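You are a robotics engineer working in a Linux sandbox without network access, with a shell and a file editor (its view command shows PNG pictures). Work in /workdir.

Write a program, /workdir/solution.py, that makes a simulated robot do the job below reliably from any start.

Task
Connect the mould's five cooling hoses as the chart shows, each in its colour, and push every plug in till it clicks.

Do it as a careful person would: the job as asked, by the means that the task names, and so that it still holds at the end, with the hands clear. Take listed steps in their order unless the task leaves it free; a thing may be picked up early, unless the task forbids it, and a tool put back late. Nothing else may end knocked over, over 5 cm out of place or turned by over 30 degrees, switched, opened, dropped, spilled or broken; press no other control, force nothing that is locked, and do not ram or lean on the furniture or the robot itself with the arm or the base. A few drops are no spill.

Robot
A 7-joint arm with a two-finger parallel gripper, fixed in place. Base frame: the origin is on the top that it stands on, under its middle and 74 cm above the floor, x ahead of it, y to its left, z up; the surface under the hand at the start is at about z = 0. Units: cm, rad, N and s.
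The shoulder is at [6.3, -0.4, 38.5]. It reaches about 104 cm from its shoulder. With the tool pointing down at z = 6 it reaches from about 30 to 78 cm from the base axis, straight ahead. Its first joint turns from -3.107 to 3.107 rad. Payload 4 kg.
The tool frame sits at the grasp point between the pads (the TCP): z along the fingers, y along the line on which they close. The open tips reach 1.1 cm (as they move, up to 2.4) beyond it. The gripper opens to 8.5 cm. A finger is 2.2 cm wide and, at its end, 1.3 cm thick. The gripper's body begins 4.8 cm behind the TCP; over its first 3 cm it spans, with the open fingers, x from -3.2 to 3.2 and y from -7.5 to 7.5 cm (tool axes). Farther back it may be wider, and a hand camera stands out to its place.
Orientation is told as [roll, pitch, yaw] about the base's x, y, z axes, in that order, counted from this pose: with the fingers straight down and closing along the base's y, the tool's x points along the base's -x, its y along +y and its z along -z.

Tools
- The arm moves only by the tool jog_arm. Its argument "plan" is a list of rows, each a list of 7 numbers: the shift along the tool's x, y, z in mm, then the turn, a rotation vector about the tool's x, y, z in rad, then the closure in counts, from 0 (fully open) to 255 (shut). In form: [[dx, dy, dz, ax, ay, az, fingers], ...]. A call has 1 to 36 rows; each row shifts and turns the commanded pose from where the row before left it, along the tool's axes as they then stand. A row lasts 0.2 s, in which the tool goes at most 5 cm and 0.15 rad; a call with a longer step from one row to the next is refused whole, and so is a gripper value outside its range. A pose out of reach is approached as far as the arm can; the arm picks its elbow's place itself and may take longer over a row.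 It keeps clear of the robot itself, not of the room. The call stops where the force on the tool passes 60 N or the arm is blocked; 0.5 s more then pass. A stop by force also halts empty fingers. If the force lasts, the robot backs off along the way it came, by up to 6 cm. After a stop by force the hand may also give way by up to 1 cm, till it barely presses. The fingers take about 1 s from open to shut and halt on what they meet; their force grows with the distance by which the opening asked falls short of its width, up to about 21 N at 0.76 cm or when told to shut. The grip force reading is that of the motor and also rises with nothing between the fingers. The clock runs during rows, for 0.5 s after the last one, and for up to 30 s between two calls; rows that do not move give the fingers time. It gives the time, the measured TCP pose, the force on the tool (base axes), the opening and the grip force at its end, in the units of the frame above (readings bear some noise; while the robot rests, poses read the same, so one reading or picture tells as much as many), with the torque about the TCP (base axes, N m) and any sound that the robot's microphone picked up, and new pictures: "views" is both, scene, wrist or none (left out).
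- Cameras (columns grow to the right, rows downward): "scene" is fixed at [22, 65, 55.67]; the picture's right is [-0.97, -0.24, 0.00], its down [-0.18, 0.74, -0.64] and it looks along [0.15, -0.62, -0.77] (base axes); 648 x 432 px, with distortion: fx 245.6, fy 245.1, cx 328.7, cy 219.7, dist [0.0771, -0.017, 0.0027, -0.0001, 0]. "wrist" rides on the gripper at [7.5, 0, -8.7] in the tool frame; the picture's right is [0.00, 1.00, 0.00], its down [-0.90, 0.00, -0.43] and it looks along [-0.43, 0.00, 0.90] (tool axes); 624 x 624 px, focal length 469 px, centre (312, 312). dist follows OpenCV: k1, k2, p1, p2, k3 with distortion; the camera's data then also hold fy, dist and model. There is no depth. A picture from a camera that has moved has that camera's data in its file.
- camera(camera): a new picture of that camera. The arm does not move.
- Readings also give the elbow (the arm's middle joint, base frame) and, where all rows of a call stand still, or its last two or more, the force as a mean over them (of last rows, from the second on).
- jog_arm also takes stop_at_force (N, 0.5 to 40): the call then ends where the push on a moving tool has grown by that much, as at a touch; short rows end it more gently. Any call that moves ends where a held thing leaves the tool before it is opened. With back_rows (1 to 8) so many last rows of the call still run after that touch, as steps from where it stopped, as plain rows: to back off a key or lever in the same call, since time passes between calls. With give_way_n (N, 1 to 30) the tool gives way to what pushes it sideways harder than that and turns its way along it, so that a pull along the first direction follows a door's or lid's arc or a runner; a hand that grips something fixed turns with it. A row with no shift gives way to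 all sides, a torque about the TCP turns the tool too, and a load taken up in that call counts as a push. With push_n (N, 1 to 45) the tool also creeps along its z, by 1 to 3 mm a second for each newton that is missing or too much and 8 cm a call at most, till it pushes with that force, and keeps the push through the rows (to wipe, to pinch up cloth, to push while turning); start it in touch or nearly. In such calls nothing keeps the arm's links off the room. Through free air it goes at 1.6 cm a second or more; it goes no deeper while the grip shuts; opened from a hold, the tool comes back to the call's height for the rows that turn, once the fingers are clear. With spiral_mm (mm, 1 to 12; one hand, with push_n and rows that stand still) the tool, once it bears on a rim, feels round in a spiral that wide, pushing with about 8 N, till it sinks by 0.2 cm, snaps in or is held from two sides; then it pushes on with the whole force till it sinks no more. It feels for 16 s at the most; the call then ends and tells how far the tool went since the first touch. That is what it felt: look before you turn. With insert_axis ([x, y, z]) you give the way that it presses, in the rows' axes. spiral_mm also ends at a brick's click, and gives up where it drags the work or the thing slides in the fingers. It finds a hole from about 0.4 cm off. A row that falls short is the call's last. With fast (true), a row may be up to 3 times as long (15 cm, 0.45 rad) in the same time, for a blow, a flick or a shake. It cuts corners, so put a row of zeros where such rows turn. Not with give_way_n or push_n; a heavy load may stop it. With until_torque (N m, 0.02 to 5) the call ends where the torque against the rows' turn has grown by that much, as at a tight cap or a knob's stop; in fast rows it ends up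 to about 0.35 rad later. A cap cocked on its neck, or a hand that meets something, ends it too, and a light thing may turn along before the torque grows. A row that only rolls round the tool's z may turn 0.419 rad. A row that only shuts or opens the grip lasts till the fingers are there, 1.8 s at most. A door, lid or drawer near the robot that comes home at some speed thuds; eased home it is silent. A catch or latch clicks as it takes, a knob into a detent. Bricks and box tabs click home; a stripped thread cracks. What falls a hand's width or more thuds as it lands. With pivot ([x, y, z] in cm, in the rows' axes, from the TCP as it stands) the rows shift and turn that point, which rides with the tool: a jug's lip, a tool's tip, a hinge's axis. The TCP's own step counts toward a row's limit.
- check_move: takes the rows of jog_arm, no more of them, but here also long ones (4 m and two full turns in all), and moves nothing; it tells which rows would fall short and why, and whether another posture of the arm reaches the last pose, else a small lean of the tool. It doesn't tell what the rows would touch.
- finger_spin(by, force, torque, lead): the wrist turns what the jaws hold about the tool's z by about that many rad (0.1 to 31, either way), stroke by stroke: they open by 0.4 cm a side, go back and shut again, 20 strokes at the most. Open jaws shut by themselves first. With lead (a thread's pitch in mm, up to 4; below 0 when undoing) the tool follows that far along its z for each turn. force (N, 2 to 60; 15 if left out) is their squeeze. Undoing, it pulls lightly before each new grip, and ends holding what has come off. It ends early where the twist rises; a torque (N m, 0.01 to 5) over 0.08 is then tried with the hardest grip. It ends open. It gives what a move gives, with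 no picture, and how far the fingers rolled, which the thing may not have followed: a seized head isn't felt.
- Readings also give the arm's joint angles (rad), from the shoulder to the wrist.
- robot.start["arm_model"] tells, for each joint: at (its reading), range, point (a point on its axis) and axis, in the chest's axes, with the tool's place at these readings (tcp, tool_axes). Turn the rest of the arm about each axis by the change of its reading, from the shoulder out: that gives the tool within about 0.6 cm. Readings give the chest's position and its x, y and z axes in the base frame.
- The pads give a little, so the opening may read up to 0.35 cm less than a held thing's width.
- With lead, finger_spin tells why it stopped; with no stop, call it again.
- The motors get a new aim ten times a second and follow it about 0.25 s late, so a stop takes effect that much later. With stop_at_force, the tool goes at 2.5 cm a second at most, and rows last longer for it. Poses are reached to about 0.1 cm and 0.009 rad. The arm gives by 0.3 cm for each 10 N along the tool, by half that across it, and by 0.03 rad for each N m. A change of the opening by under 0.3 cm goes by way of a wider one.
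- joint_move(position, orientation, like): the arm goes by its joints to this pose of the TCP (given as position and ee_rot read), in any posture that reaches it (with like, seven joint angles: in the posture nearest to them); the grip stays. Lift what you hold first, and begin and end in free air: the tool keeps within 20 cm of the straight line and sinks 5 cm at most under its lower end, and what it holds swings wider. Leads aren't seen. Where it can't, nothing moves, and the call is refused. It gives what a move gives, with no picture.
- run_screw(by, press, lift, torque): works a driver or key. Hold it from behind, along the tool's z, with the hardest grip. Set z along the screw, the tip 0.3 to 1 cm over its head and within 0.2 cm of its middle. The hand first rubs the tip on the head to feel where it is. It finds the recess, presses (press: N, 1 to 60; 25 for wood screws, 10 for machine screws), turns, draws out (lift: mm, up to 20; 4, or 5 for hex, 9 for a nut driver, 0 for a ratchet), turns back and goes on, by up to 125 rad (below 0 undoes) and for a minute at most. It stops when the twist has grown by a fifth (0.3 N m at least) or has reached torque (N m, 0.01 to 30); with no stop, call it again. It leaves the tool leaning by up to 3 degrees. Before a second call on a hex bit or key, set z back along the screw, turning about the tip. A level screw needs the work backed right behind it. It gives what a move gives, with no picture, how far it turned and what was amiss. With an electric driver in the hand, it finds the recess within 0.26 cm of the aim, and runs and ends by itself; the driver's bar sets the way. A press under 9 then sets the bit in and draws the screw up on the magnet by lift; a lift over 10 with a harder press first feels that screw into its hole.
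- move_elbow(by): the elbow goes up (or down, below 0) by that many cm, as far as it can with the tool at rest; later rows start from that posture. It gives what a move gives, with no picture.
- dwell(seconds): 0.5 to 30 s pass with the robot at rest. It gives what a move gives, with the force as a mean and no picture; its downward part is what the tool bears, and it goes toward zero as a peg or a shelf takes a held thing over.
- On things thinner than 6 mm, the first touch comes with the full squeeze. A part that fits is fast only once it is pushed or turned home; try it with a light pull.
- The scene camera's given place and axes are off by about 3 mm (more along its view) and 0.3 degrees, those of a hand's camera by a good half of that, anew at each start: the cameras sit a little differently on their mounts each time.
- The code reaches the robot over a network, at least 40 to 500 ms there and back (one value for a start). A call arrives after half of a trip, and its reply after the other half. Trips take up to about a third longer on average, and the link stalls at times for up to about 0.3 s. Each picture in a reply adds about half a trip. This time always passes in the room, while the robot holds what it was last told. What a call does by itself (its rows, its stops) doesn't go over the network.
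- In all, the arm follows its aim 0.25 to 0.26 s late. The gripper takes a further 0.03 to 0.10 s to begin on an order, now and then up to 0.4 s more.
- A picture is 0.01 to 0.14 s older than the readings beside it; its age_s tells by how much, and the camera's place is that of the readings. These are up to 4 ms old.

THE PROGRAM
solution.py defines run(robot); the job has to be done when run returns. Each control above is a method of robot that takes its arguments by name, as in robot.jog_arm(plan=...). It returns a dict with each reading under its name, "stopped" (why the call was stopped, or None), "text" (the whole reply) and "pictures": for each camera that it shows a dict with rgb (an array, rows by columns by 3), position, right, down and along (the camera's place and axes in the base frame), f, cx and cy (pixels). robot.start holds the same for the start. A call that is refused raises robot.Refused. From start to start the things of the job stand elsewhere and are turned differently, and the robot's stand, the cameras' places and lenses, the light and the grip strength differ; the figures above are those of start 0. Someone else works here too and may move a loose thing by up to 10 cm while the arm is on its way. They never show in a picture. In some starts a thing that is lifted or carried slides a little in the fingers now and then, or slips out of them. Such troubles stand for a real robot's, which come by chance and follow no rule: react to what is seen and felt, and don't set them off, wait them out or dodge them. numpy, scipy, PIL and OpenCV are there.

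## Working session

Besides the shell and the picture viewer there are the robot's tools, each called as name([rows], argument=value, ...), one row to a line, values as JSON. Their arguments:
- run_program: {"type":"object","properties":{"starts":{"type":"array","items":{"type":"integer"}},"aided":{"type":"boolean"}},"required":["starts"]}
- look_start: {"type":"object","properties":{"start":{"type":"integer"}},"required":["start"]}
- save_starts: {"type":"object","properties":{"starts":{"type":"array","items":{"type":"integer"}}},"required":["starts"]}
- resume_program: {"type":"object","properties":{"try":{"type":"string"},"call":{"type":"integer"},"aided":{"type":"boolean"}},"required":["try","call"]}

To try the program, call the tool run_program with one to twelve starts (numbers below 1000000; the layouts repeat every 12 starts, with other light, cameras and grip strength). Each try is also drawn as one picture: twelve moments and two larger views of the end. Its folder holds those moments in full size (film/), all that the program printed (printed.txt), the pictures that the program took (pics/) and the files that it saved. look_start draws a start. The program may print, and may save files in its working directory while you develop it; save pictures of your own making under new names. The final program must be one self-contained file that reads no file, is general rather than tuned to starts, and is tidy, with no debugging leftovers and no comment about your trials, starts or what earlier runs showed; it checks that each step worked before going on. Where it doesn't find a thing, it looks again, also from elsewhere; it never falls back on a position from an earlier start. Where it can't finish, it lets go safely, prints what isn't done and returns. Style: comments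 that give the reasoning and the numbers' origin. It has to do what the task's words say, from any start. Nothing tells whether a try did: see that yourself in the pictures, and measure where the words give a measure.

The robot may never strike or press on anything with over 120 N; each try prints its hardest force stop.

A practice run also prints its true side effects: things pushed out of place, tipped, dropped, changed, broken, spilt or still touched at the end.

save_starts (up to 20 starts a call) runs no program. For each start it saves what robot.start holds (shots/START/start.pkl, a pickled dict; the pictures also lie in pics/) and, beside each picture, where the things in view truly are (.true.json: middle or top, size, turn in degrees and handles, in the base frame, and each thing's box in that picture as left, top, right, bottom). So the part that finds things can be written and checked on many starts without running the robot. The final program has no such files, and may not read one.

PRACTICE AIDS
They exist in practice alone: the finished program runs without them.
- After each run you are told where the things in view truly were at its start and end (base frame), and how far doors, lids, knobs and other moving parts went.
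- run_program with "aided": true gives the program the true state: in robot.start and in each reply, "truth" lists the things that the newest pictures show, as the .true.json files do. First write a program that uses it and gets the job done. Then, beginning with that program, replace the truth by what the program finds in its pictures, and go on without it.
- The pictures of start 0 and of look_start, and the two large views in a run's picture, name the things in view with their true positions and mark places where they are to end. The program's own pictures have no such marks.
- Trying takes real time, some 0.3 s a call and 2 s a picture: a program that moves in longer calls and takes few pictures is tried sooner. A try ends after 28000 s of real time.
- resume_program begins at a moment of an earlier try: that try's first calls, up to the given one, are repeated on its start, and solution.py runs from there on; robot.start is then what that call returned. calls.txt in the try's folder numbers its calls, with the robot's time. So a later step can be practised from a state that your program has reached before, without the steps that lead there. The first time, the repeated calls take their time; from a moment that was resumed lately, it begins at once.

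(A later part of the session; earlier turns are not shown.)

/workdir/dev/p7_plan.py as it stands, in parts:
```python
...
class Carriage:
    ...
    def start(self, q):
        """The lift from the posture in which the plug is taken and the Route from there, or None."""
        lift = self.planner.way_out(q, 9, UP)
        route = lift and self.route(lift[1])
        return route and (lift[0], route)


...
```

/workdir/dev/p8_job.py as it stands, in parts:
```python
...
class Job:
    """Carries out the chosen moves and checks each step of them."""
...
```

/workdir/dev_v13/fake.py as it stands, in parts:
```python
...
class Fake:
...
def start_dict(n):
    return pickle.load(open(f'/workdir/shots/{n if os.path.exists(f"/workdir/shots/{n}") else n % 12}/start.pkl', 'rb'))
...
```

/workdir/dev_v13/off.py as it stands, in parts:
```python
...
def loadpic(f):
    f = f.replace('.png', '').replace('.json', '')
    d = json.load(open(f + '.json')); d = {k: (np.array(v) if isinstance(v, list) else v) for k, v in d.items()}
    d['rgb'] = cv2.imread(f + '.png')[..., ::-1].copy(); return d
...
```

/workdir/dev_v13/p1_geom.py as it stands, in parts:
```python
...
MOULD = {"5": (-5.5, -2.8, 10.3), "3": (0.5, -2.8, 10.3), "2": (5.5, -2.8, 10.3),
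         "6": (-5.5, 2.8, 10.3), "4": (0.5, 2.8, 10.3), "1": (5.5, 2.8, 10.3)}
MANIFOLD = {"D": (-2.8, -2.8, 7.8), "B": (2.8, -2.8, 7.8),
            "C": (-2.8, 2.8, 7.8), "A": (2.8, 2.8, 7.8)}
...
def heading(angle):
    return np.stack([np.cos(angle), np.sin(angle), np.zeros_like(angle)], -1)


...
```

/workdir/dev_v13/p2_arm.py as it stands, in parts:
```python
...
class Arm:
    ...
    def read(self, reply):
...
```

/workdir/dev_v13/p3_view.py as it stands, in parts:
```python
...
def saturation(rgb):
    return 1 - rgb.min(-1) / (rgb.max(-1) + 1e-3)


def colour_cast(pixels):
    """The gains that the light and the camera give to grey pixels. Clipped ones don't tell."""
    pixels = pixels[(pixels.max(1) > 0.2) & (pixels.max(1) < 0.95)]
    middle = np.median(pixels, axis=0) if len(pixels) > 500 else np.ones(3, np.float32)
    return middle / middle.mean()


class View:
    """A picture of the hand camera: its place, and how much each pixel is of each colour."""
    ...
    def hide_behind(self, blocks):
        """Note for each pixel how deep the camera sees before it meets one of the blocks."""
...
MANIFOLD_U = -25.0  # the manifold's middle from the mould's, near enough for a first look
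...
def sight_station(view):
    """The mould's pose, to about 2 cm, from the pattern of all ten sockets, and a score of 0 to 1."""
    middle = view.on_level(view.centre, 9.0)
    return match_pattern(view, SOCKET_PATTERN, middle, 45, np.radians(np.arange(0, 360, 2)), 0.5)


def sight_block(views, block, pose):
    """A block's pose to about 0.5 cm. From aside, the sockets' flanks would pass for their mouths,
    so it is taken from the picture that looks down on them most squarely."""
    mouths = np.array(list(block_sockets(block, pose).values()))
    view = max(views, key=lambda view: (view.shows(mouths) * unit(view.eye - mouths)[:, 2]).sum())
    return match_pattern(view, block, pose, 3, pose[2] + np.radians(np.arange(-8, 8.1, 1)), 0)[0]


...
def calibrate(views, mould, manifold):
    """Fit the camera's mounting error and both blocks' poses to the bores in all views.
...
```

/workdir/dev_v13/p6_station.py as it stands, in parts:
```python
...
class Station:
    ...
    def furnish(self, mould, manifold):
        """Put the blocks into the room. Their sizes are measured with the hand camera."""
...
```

View /workdir/v/a.png

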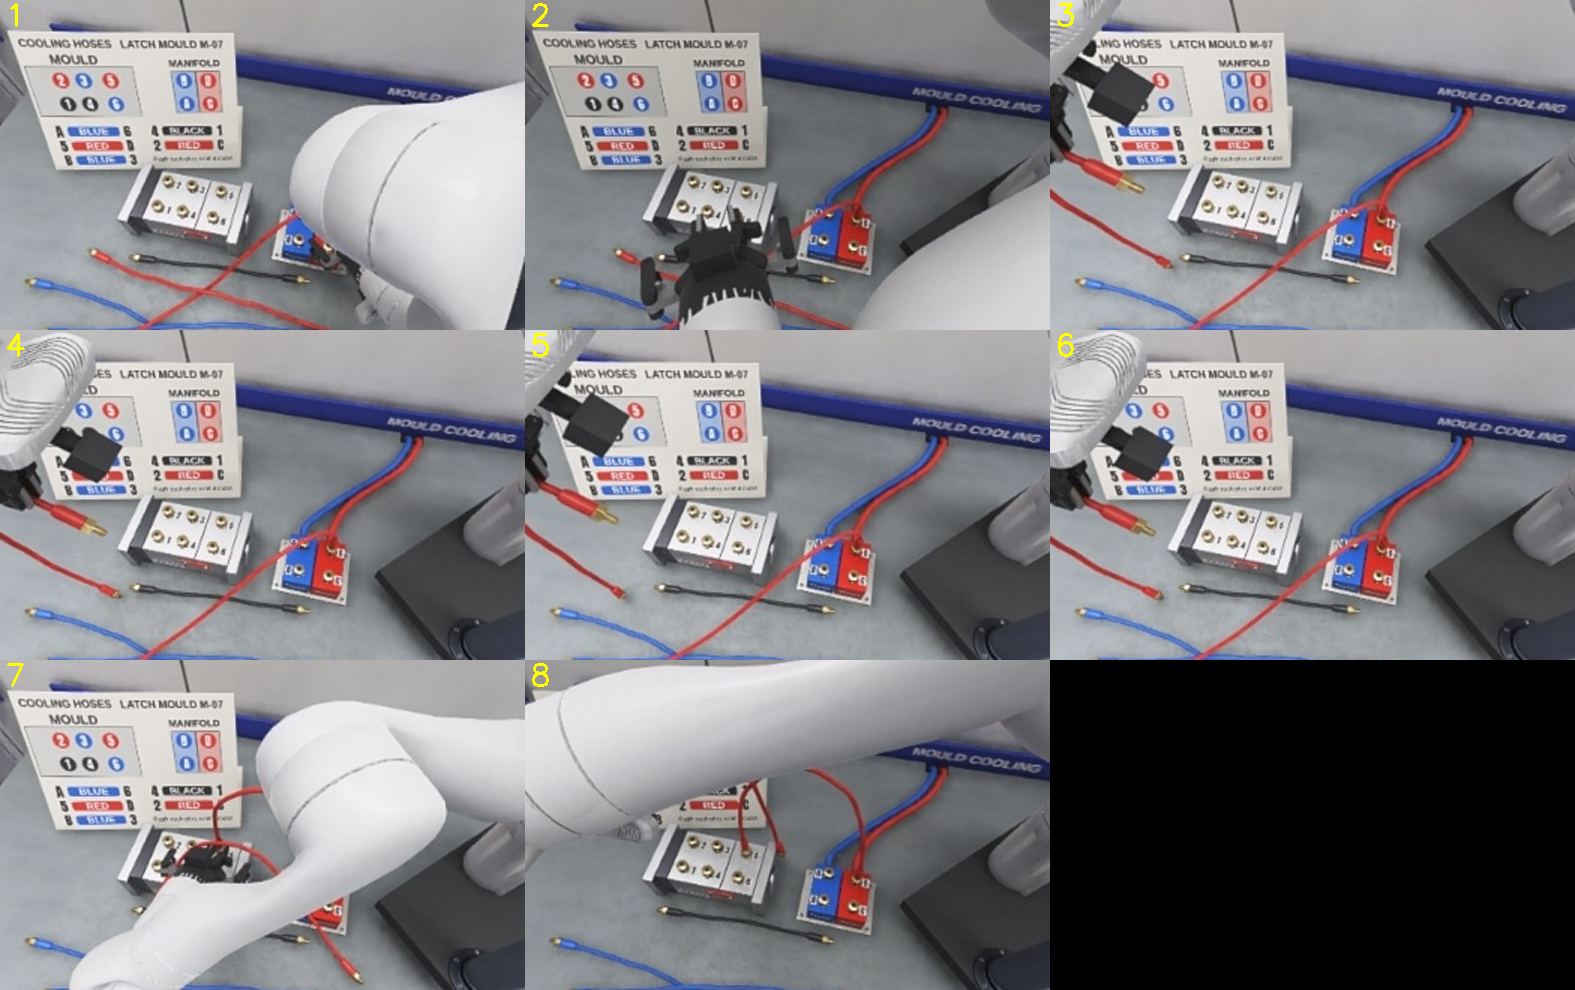

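View /workdir/v/b.png

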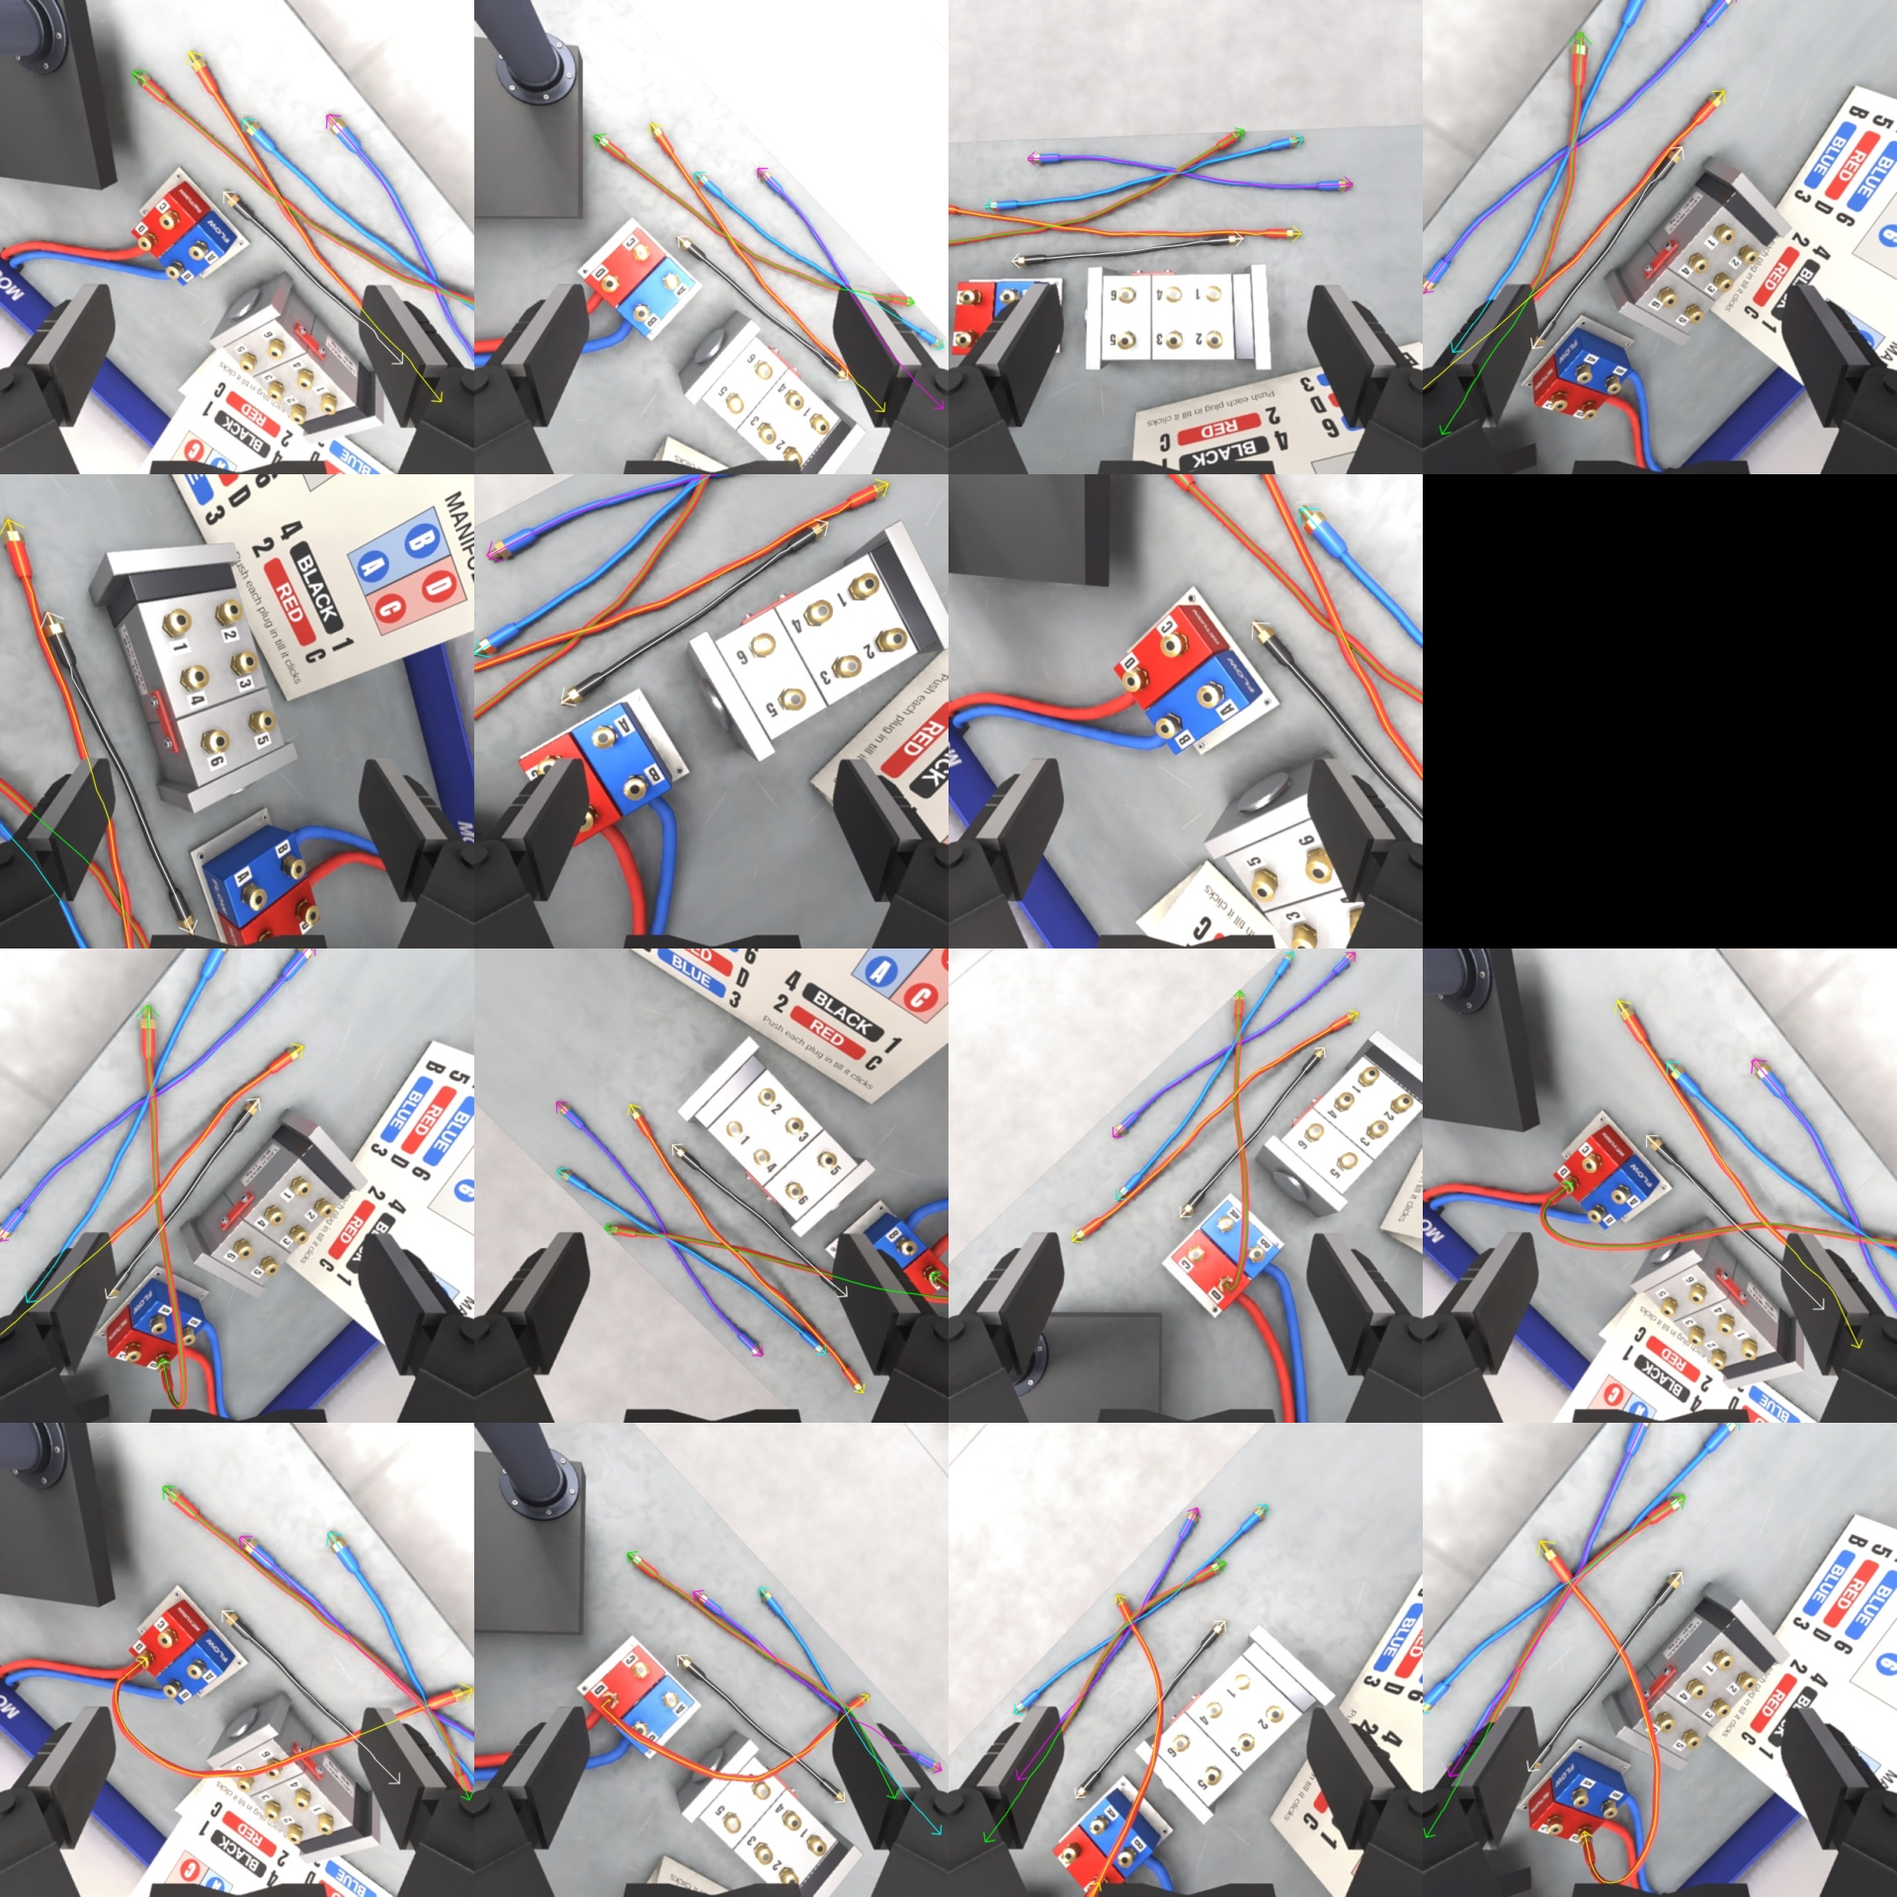

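```bash
cd /workdir; python3 - <<'E'
import glob,re,collections
c=collections.defaultdict(collections.Counter)
for f in sorted(glob.glob('runs/0[456]*/log.txt')):
    n=int(re.search(r'start(\d+)',f).group(1))
    for l in open(f):
        if l.startswith('survey'): k=int(l.split()[1])
        if l.startswith('    ') and 'under '+l.split()[0] in l: c[n%12][(f[5:8],n,k,l.split()[0])]+=1
for L in sorted(c): print(L, len(c[L]), [k for k in c[L] if k[2]==1])
E
for d in runs/*_start*; do n=${d##*start}; if [ $((n%12)) = 1 ] && [ -d $d/pics ]; then echo -n "$d "; fi; done; echo; sed -n 1,130p dev/p3_view.py; sed -n 300,372p dev/p4_plug.py
```

```text
0 4 [('047', 132, 1, 'blue'), ('049', 144, 1, 'blue'), ('051', 168, 1, 'blue'), ('060', 216, 1, 'blue')]
1 48 [('047', 133, 1, 'red'), ('047', 133, 1, 'blue'), ('049', 133, 1, 'red'), ('049', 133, 1, 'blue'), ('049', 145, 1, 'red'), ('049', 145, 1, 'blue'), ('051', 169, 1, 'red'), ('051', 169, 1, 'blue'), ('060', 205, 1, 'red'), ('060', 205, 1, 'blue'), ('060', 217, 1, 'red'), ('060', 217, 1, 'blue'), ('060', 229, 1, 'red'), ('060', 229, 1, 'blue')]
5 14 [('047', 137, 1, 'red'), ('049', 149, 1, 'red'), ('051', 173, 1, 'red'), ('060', 221, 1, 'red')]
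7 19 [('047', 139, 1, 'red'), ('049', 151, 1, 'red'), ('051', 175, 1, 'red'), ('060', 223, 1, 'red')]
runs/029_start25 runs/031_start37 runs/033_start1 runs/035_start49 runs/036_start61 runs/038_start73 runs/039_start85 runs/041_start97 runs/042_start109 runs/045_start121 runs/047_start133 runs/049_start133 runs/049_start145 runs/050_start157 runs/051_start169 runs/052_start181 runs/055_start193 runs/057_start205 runs/058_start205 runs/060_start205 runs/060_start217 runs/060_start229 

# ---------------------------------------------------------------- pictures

def ramp(x, zero, one):
    """0 at zero, 1 at one, and linear between."""
    return np.clip((x - zero) / (one - zero), 0, 1)


def lookup(image, uv):
    """Bilinear values of an image at pixel positions; 0 outside it."""
    # remap takes no more than 32767 positions to a row, so they are folded into rows of 1024.
    flat = np.zeros((-(-uv[..., 0].size // 1024) * 1024, 2), np.float32)
    flat[:uv[..., 0].size] = np.clip(uv.reshape(-1, 2), -9, 9999)
    values = cv2.remap(image, flat.reshape(-1, 1024, 2), None, cv2.INTER_LINEAR)
    return values.reshape(len(flat), -1)[:uv[..., 0].size].reshape(uv.shape[:-1] + image.shape[2:])


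def saturation(rgb):
    return 1 - rgb.min(-1) / (rgb.max(-1) + 1e-3)


def colour_cast(pixels):
    """The gains that the light and the camera give to grey pixels. Clipped ones don't tell."""
    pixels = pixels[(pixels.max(1) > 0.2) & (pixels.max(1) < 0.95)]
    middle = np.median(pixels, axis=0) if len(pixels) > 500 else np.ones(3, np.float32)
    return middle / middle.mean()


class View:
    """A picture of the hand camera: its place, and how much each pixel is of each colour."""

    def __init__(self, picture, mount, opening):
        self.given = (np.array(picture["position"], float), Rotation.from_matrix(
            np.column_stack([picture["right"], picture["down"], picture["along"]])).as_matrix())
        self.f = picture["f"]
        self.age = picture.get("age_s")  # DEBUG
        self.centre = np.array([picture["cx"], picture["cy"]]) - 0.5
        self.size = np.array(picture["rgb"].shape[1::-1])
        self.correct(mount.error)
        self.open, self.sight = self.clear_of_fingers(mount, opening), None
        rgb = cv2.GaussianBlur(picture["rgb"].astype(np.float32), (0, 0), 0.6) / 255
        # The bench is grey, so the weakly coloured pixels tell the cast and the exposure.
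        grey = (saturation(rgb / mount.cast) < 0.22) & (rgb.max(2) > 0.2) & (self.open > 0)
        cast = colour_cast(rgb[grey])
        # Their median is the bench's brightness. Where that is clipped, it is 1.2 times the lower quartile.
        lower, level = np.percentile(rgb[grey].mean(1), [25, 50]) if grey.sum() > 500 else (0.5, 0.6)
        level = max(level, 1.2 * lower) if level > 0.95 else level
        # A clipped channel is taken to be as strong as any, so that white stays white.
        self.rgb = rgb / cast
        self.rgb += ramp(rgb, 0.92, 0.98) * (self.rgb.max(2, keepdims=True) - self.rgb)
        r, g, b = np.moveaxis(self.rgb, -1, 0)
        # Colours are ratios to the strongest channel, so that shade doesn't change them. Each ramp
        # lies between the value of the grey steel and that of the thing's own surface.
        top = self.rgb.max(2) + 0.04
        red = ramp((r - np.maximum(g, b)) / top, 0.22, 0.46)
        # Where blue is clipped, green tells it: on a blue hose it exceeds red by 0.4 as much at most.
        blue = ramp(np.maximum(b - r, (rgb[..., 2] > 0.97) * (g - r) / 0.4) / top, 0.26, 0.52)
        brass = ramp((np.minimum(r, 1.15 * g) - b) / top, 0.09, 0.26) * ramp(g / (r + 0.01), 0.5, 0.66)
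        black = ramp(top / level, 0.74, 0.5) * (1 - np.maximum(np.maximum(red, blue), brass))
        self.maps = {"red": red, "blue": blue, "black": black, "brass": brass}
        for name, image in self.maps.items():
            self.maps[name] = (image * self.open).astype(np.float32)
        # Brass as round blobs, with the highlights on it filled in.
        filled = cv2.morphologyEx(self.maps["brass"], cv2.MORPH_CLOSE, np.ones((7, 7)))
        self.maps["fitting"] = cv2.GaussianBlur(filled, (0, 0), 2.5)

    def correct(self, error):
        """Set the camera's place from the given one and the mount's error."""
        eye, axes = self.given
        self.eye, self.axes = eye + axes @ error[:3], axes @ spin(error[3:])

    def clear_of_fingers(self, mount, opening):
        """1 where the fingers leave the picture free; all of it if the opening is None."""
        mask = np.ones(self.size[::-1], np.uint8)
        balls = HAND_BALLS[:0] if opening is None else np.r_[finger_balls(opening), HAND_BALLS[:2]]
        for (x, y, depth), radius in zip((balls[:, :3] - mount.place) @ mount.axes, balls[:, 3]):
            if depth > 4:
                u, v = self.centre + self.f * np.array([x, y]) / depth
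                cv2.circle(mask, (int(u), int(v)), int(self.f * (radius + 0.4) / depth), 0, -1)
        return mask.astype(np.float32)

    def depth(self, points):
        return (points - self.eye) @ self.axes[:, 2]

    def project(self, points):
        local = (points - self.eye) @ self.axes
        return self.centre + self.f * local[..., :2] / np.maximum(local[..., 2:], 1.0)

    def rays(self, uv):
        xy = (np.asarray(uv, float) - self.centre) / self.f
        return unit(np.concatenate([xy, np.ones_like(xy[..., :1])], -1) @ self.axes.T)

    def on_level(self, uv, z):
        ray = self.rays(uv)
        return self.eye + ray * (z - self.eye[2]) / np.minimum(ray[..., 2:], -0.05)

    def at(self, name, points):
        return lookup(self.maps[name], self.project(points))

    def hide_behind(self, blocks):
        """Note for each pixel how deep the camera sees before it meets one of the blocks."""
        rays = self.rays(np.stack(np.meshgrid(*(np.arange(1, n, 3) for n in self.size)), -1))
        far = np.full(rays.shape[:2], 999.0)
        for centre, half, axes, _ in blocks:
            faces = (np.array([-half, half]) - (self.eye - centre) @ axes) / (rays @ axes + 1e-9)[..., None, :]
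            enter, leave = faces.min(-2).max(-1), faces.max(-2).min(-1)
            far = np.where((enter < leave) & (enter > 0), np.minimum(far, enter), far)
        self.sight = cv2.resize((far * (rays @ self.axes[:, 2])).astype(np.float32), tuple(self.size),
                                interpolation=cv2.INTER_NEAREST)

    def shows(self, points, uv=None):
        """1 for points that are in the picture and not hidden by a finger or a block."""
        uv = self.project(points) if uv is None else uv
        seen = lookup(self.open, uv)
        return seen if self.sight is None else seen * (self.depth(points) < lookup(self.sight, uv) + 0.3)


class Mount:
    """Where the camera sits on the tool, the error of that (a shift and a turn), and its rough colour cast."""

    def __init__(self, arm, picture):
        self.place = arm.R.T @ (np.array(picture["position"]) - arm.p)
        axes = np.column_stack([picture["right"], picture["down"], picture["along"]])
        self.axes = Rotation.from_matrix(arm.R.T @ axes).as_matrix()
        self.error = np.zeros(6)
        # Most of the first picture is grey, which a strong cast saturates to 0.3; a hose has over 0.5.
        rgb = picture["rgb"].astype(np.float32) / 255
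        self.cast = colour_cast(rgb[saturation(rgb) < 0.5])

    def poses(self, eyes, targets, downs):
    return (1 - t) ** 3 * a + 3 * t * (1 - t) * ((1 - t) * b + t * c) + t ** 3 * d


def guessed(plugs):
    """The hose between two plugs as it would run by itself."""
    length = HOSE_LENGTH[plugs[0].colour]
    lines = [curve(plugs, bulge) for bulge in np.linspace(0.1, 0.8, 22) * length]
    return Hose(min(lines, key=lambda line: abs(norm(np.diff(line, axis=0)).sum() - length)), plugs, 0.5)


def drooping(plug, way):
    """The hose from a seated plug as it would come to rest towards a level direction."""
    span, dip = TAIL[plug.colour]
    back = plug.back * [1, 1, 0] + span * way + (0.8 + 5 * math.sin(dip)) * UP
    return guessed([plug, Plug(plug.colour, back, way * math.cos(dip) - UP * math.sin(dip))])


def loose_plugs(views, sockets):
    """The plugs that are in no socket, the plainest first. Guesses at the same spot are fitted once."""
    tried, plugs = [], []
    for guess in plug_guesses(views, sockets):
        again = any(p.colour == guess.colour and p.apart(guess) < 1.5 for p in tried)
        taken = any(p.score > 0.7 and norm(p.at(3.8) - guess.at(3.8)) < 1.2 for p in tried)
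        if len(tried) < 22 and not (again or taken):
            tried.append(fit_plug(views, guess, ROUGH))
    for plug in sorted(tried, key=lambda p: -p.score):
        if plug.score > 0.4 and all(norm(plug.at(3.8) - other.at(3.8)) > 1.1 for other in plugs):
            plugs.append(plug)
    return plugs


def far_plug(views, colour, ways, prices):
    """The plug that best ends one of the traced ways; its score is 0 where none is seen."""
    # The strides don't measure the length exactly, so it may sit a little either way.
    way, shift = np.repeat(np.arange(len(ways)), 5), np.tile([-1.6, -0.8, 0, 0.8, 1.6], len(ways))
    axis = unit(ways[way, -1] - ways[way, -3])
    back = ways[way, -3] + shift[:, None] * axis
    best = (plug_scores(views, colour, back, axis, 0.45) - 4 * prices[way]).argmax()
    far = fit_plug(views, Plug(colour, back[best], axis[best]), ROUGH)
    return far if far.score > 0.3 else Plug(colour, ways[way[best], -3], axis[best])


def doubt(plugs):
    """What poorly seen plugs add to a hose's price; a plain one scores about 0.85."""
    return 0.2 * sum(0.85 - plug.score for plug in plugs)


def hose_options(views, room, plug, ends, known):
    """The hose from a plug to each of the ends that it may have; known if there is but one."""
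    ways, prices = trace(views, plug, room, ends[0] if known else None)
    if not known:
        far = far_plug(views, plug.colour, ways, prices)
        ends = ends + [far] * all(far.apart(end) > 2 for end in ends)
    for end in ends:
        miss = np.maximum(0, norm(ways[:, -3] - end.back) - 1.2)
        miss += norm(unit(ways[:, -1] - ways[:, -3]) - end.axis)
        best = (prices + 0.05 * miss).argmin()
        if miss[best] < 4:
            line = np.r_[ways[best, :-3], [end.back]]
            price = prices[best] + 0.05 * miss[best] + doubt([plug, end])
            shown = np.cumsum(0.45 - trail_price(views, plug.colour, line)).argmax() / (len(line) - 1)
            yield Hose(line[::-1], [end, plug], price) if end.socket else Hose(line, [plug, end], price, shown)


def seen_again(views, hose):
    """A hose of the last look, priced by the new pictures; a fresh trace is to be preferred."""
    plugs = [plug if plug.socket else fit_plug(views, plug, ROUGH[1:]) for plug in hose.plugs]
    price = trail_price(views, hose.colour, hose.line).mean() + doubt(plugs) + 0.12
    return Hose(hose.line, plugs, min(price, 0.48) if hose.seated == 2 else price)


def lying_on(views, hose, other):
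    """The points at which another hose lies on this one."""
```

```bash
cd /workdir; mkdir -p /tmp/tw; cat > /tmp/tw.py <<'E'
import sys
args=sys.argv[1:]; sys.argv=sys.argv[:1]
exec(open('/workdir/dev/rp.py').read())
log=lambda *a:None; log_hoses=lambda *a:None
d=args[0]; run=int(d[5:8]); n=int(d.split('start')[1]); d='/workdir/'+d
s = dict(start_dict(n))
files = sorted(glob.glob(d + '/pics/*wrist.png'), key=lambda f: int(os.path.basename(f).split('_')[0]))
rb = Fake(s, s['joint angles']); job = Job(rb); st = job.station
rgb=loadpic(files[0])['rgb'].astype(np.float32)/255; st.mount.cast=colour_cast(rgb[saturation(rgb)<0.5])
V = lambda f: View(loadpic(f), st.mount, 8.5)
for k in range(4):
    pose,score=sight_station(V(files[k]))
    if score>0.61: break
early=files[k+1:k+8]
man = (*(pose[:2] + MANIFOLD_U * heading(pose[2])[:2]), pose[2]); st.furnish(pose, man)
views = [V(i) for i in early]
for v in views: v.hide_behind(st.blocks.boxes)
error, *poses, sockets, fitting = calibrate(views, sight_block(views, MOULD, pose), sight_block(views, MANIFOLD, man))
st.mount.error, st.sockets = error, sockets; st.furnish(*poses)
st.read(views, [])
pickle.dump(dict(files=early,error=error,poses=poses,cast=st.mount.cast,hoses=[(h.line,[vars(p) for p in h.plugs],h.price,h.shown) for h in st.hoses]),open('/tmp/tw/%03d_%d.pkl'%(run,n),'wb'))
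E
export OMP_NUM_THREADS=1; (for d in runs/0[3456]*_start*; do n=${d##*start}; r=${d:5:3}; case $((n%12)) in 0|1|5|7) [ -d $d/pics ] && [ $((10#$r)) -ge 36 ] && [ $r != 058 ] && [ $r != 037 ] && [ $r != 043 ] && [ $r != 044 ] && echo $d;; esac; done) > /tmp/tw.list; wc -l < /tmp/tw.list; sed -n 250,270p dev/p4_plug.py; grep -n "def share" -A8 dev/p*.py; time (cat /tmp/tw.list | timeout 570 xargs -P2 -L1 python3 /tmp/tw.py 2>&1 | tail -5); ls /tmp/tw | wc -l
```

```text
59
        keep = keep[rank_in_cell(point[keep] / 1.5) < 20][:300]
        ways = np.concatenate([ways[parent[keep]], point[keep, None]], 1)
        heads, bends, prices = head[keep], bend[keep], price[keep]
    return ways, prices / (strides + 2)


class Hose:
    """A hose as the pictures show it: its centre line, a Plug at either end (a seated one
    first), a price that tells how poorly they show it, and the share of it that they bear out.
    under lists the loose hoses that lie on it, each with the point where it does."""

    def __init__(self, line, plugs, price, shown=1.0):
        self.line, self.plugs, self.price, self.shown, self.under = line, plugs, price, shown, []
        self.colour, self.seated = plugs[0].colour, sum(plug.socket is not None for plug in plugs)
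        self.plain = price < SURE and min(plug.score for plug in plugs) > 0.45
        span = TAIL[self.colour][0] if self.seated else HOSE_LENGTH[self.colour]  # if it lay straight
        self.curled = norm((line[-1] - line[0])[:2]) < 0.6 * span

    def moved(self, p, R):
        return Hose(self.line @ R.T + p, [plug.moved(p, R) for plug in self.plugs], self.price)

dev/p4_plug.py:147:def share(views, name, points):
dev/p4_plug.py-148-    """The part of the pictures showing these points in which they are of that colour."""
dev/p4_plug.py-149-    seen = np.array([view.shows(points) for view in views])
dev/p4_plug.py-150-    return (seen * [view.at(name, points) for view in views]).sum(0) / np.maximum(seen.sum(0), 2)
dev/p4_plug.py-151-
dev/p4_plug.py-152-
dev/p4_plug.py-153-def plug_guesses(views, sockets):
dev/p4_plug.py-154-    """Rough plug poses, the best first: brass that the pictures agree on, a sleeve behind it."""
dev/p4_plug.py-155-    spots = [np.zeros((0, 3))]
59
real	5m26.697s
user	10m13.991s
sys	0m16.545s
```

```bash
cd /workdir; ls; wc -l dev/p*.py solution.py
```

```text
__pycache__
dev
dev_v1
dev_v10
dev_v11
dev_v12
dev_v13
dev_v2
dev_v3
dev_v4
dev_v5
dev_v6
dev_v7
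dev_v8
dev_v9
final_v1.py
final_v2.py
final_v3.py
final_v4.py
final_v5.py
final_v6.py
final_v7.py
pics
runs
shots
solution.py
start0
v
   125 dev/p1_geom.py
   396 dev/p2_arm.py
   247 dev/p3_view.py
   419 dev/p4_plug.py
    75 dev/p5_hold.py
   212 dev/p6_station.py
   430 dev/p7_plan.py
   327 dev/p8_job.py
  2193 solution.py
  4424 total
```

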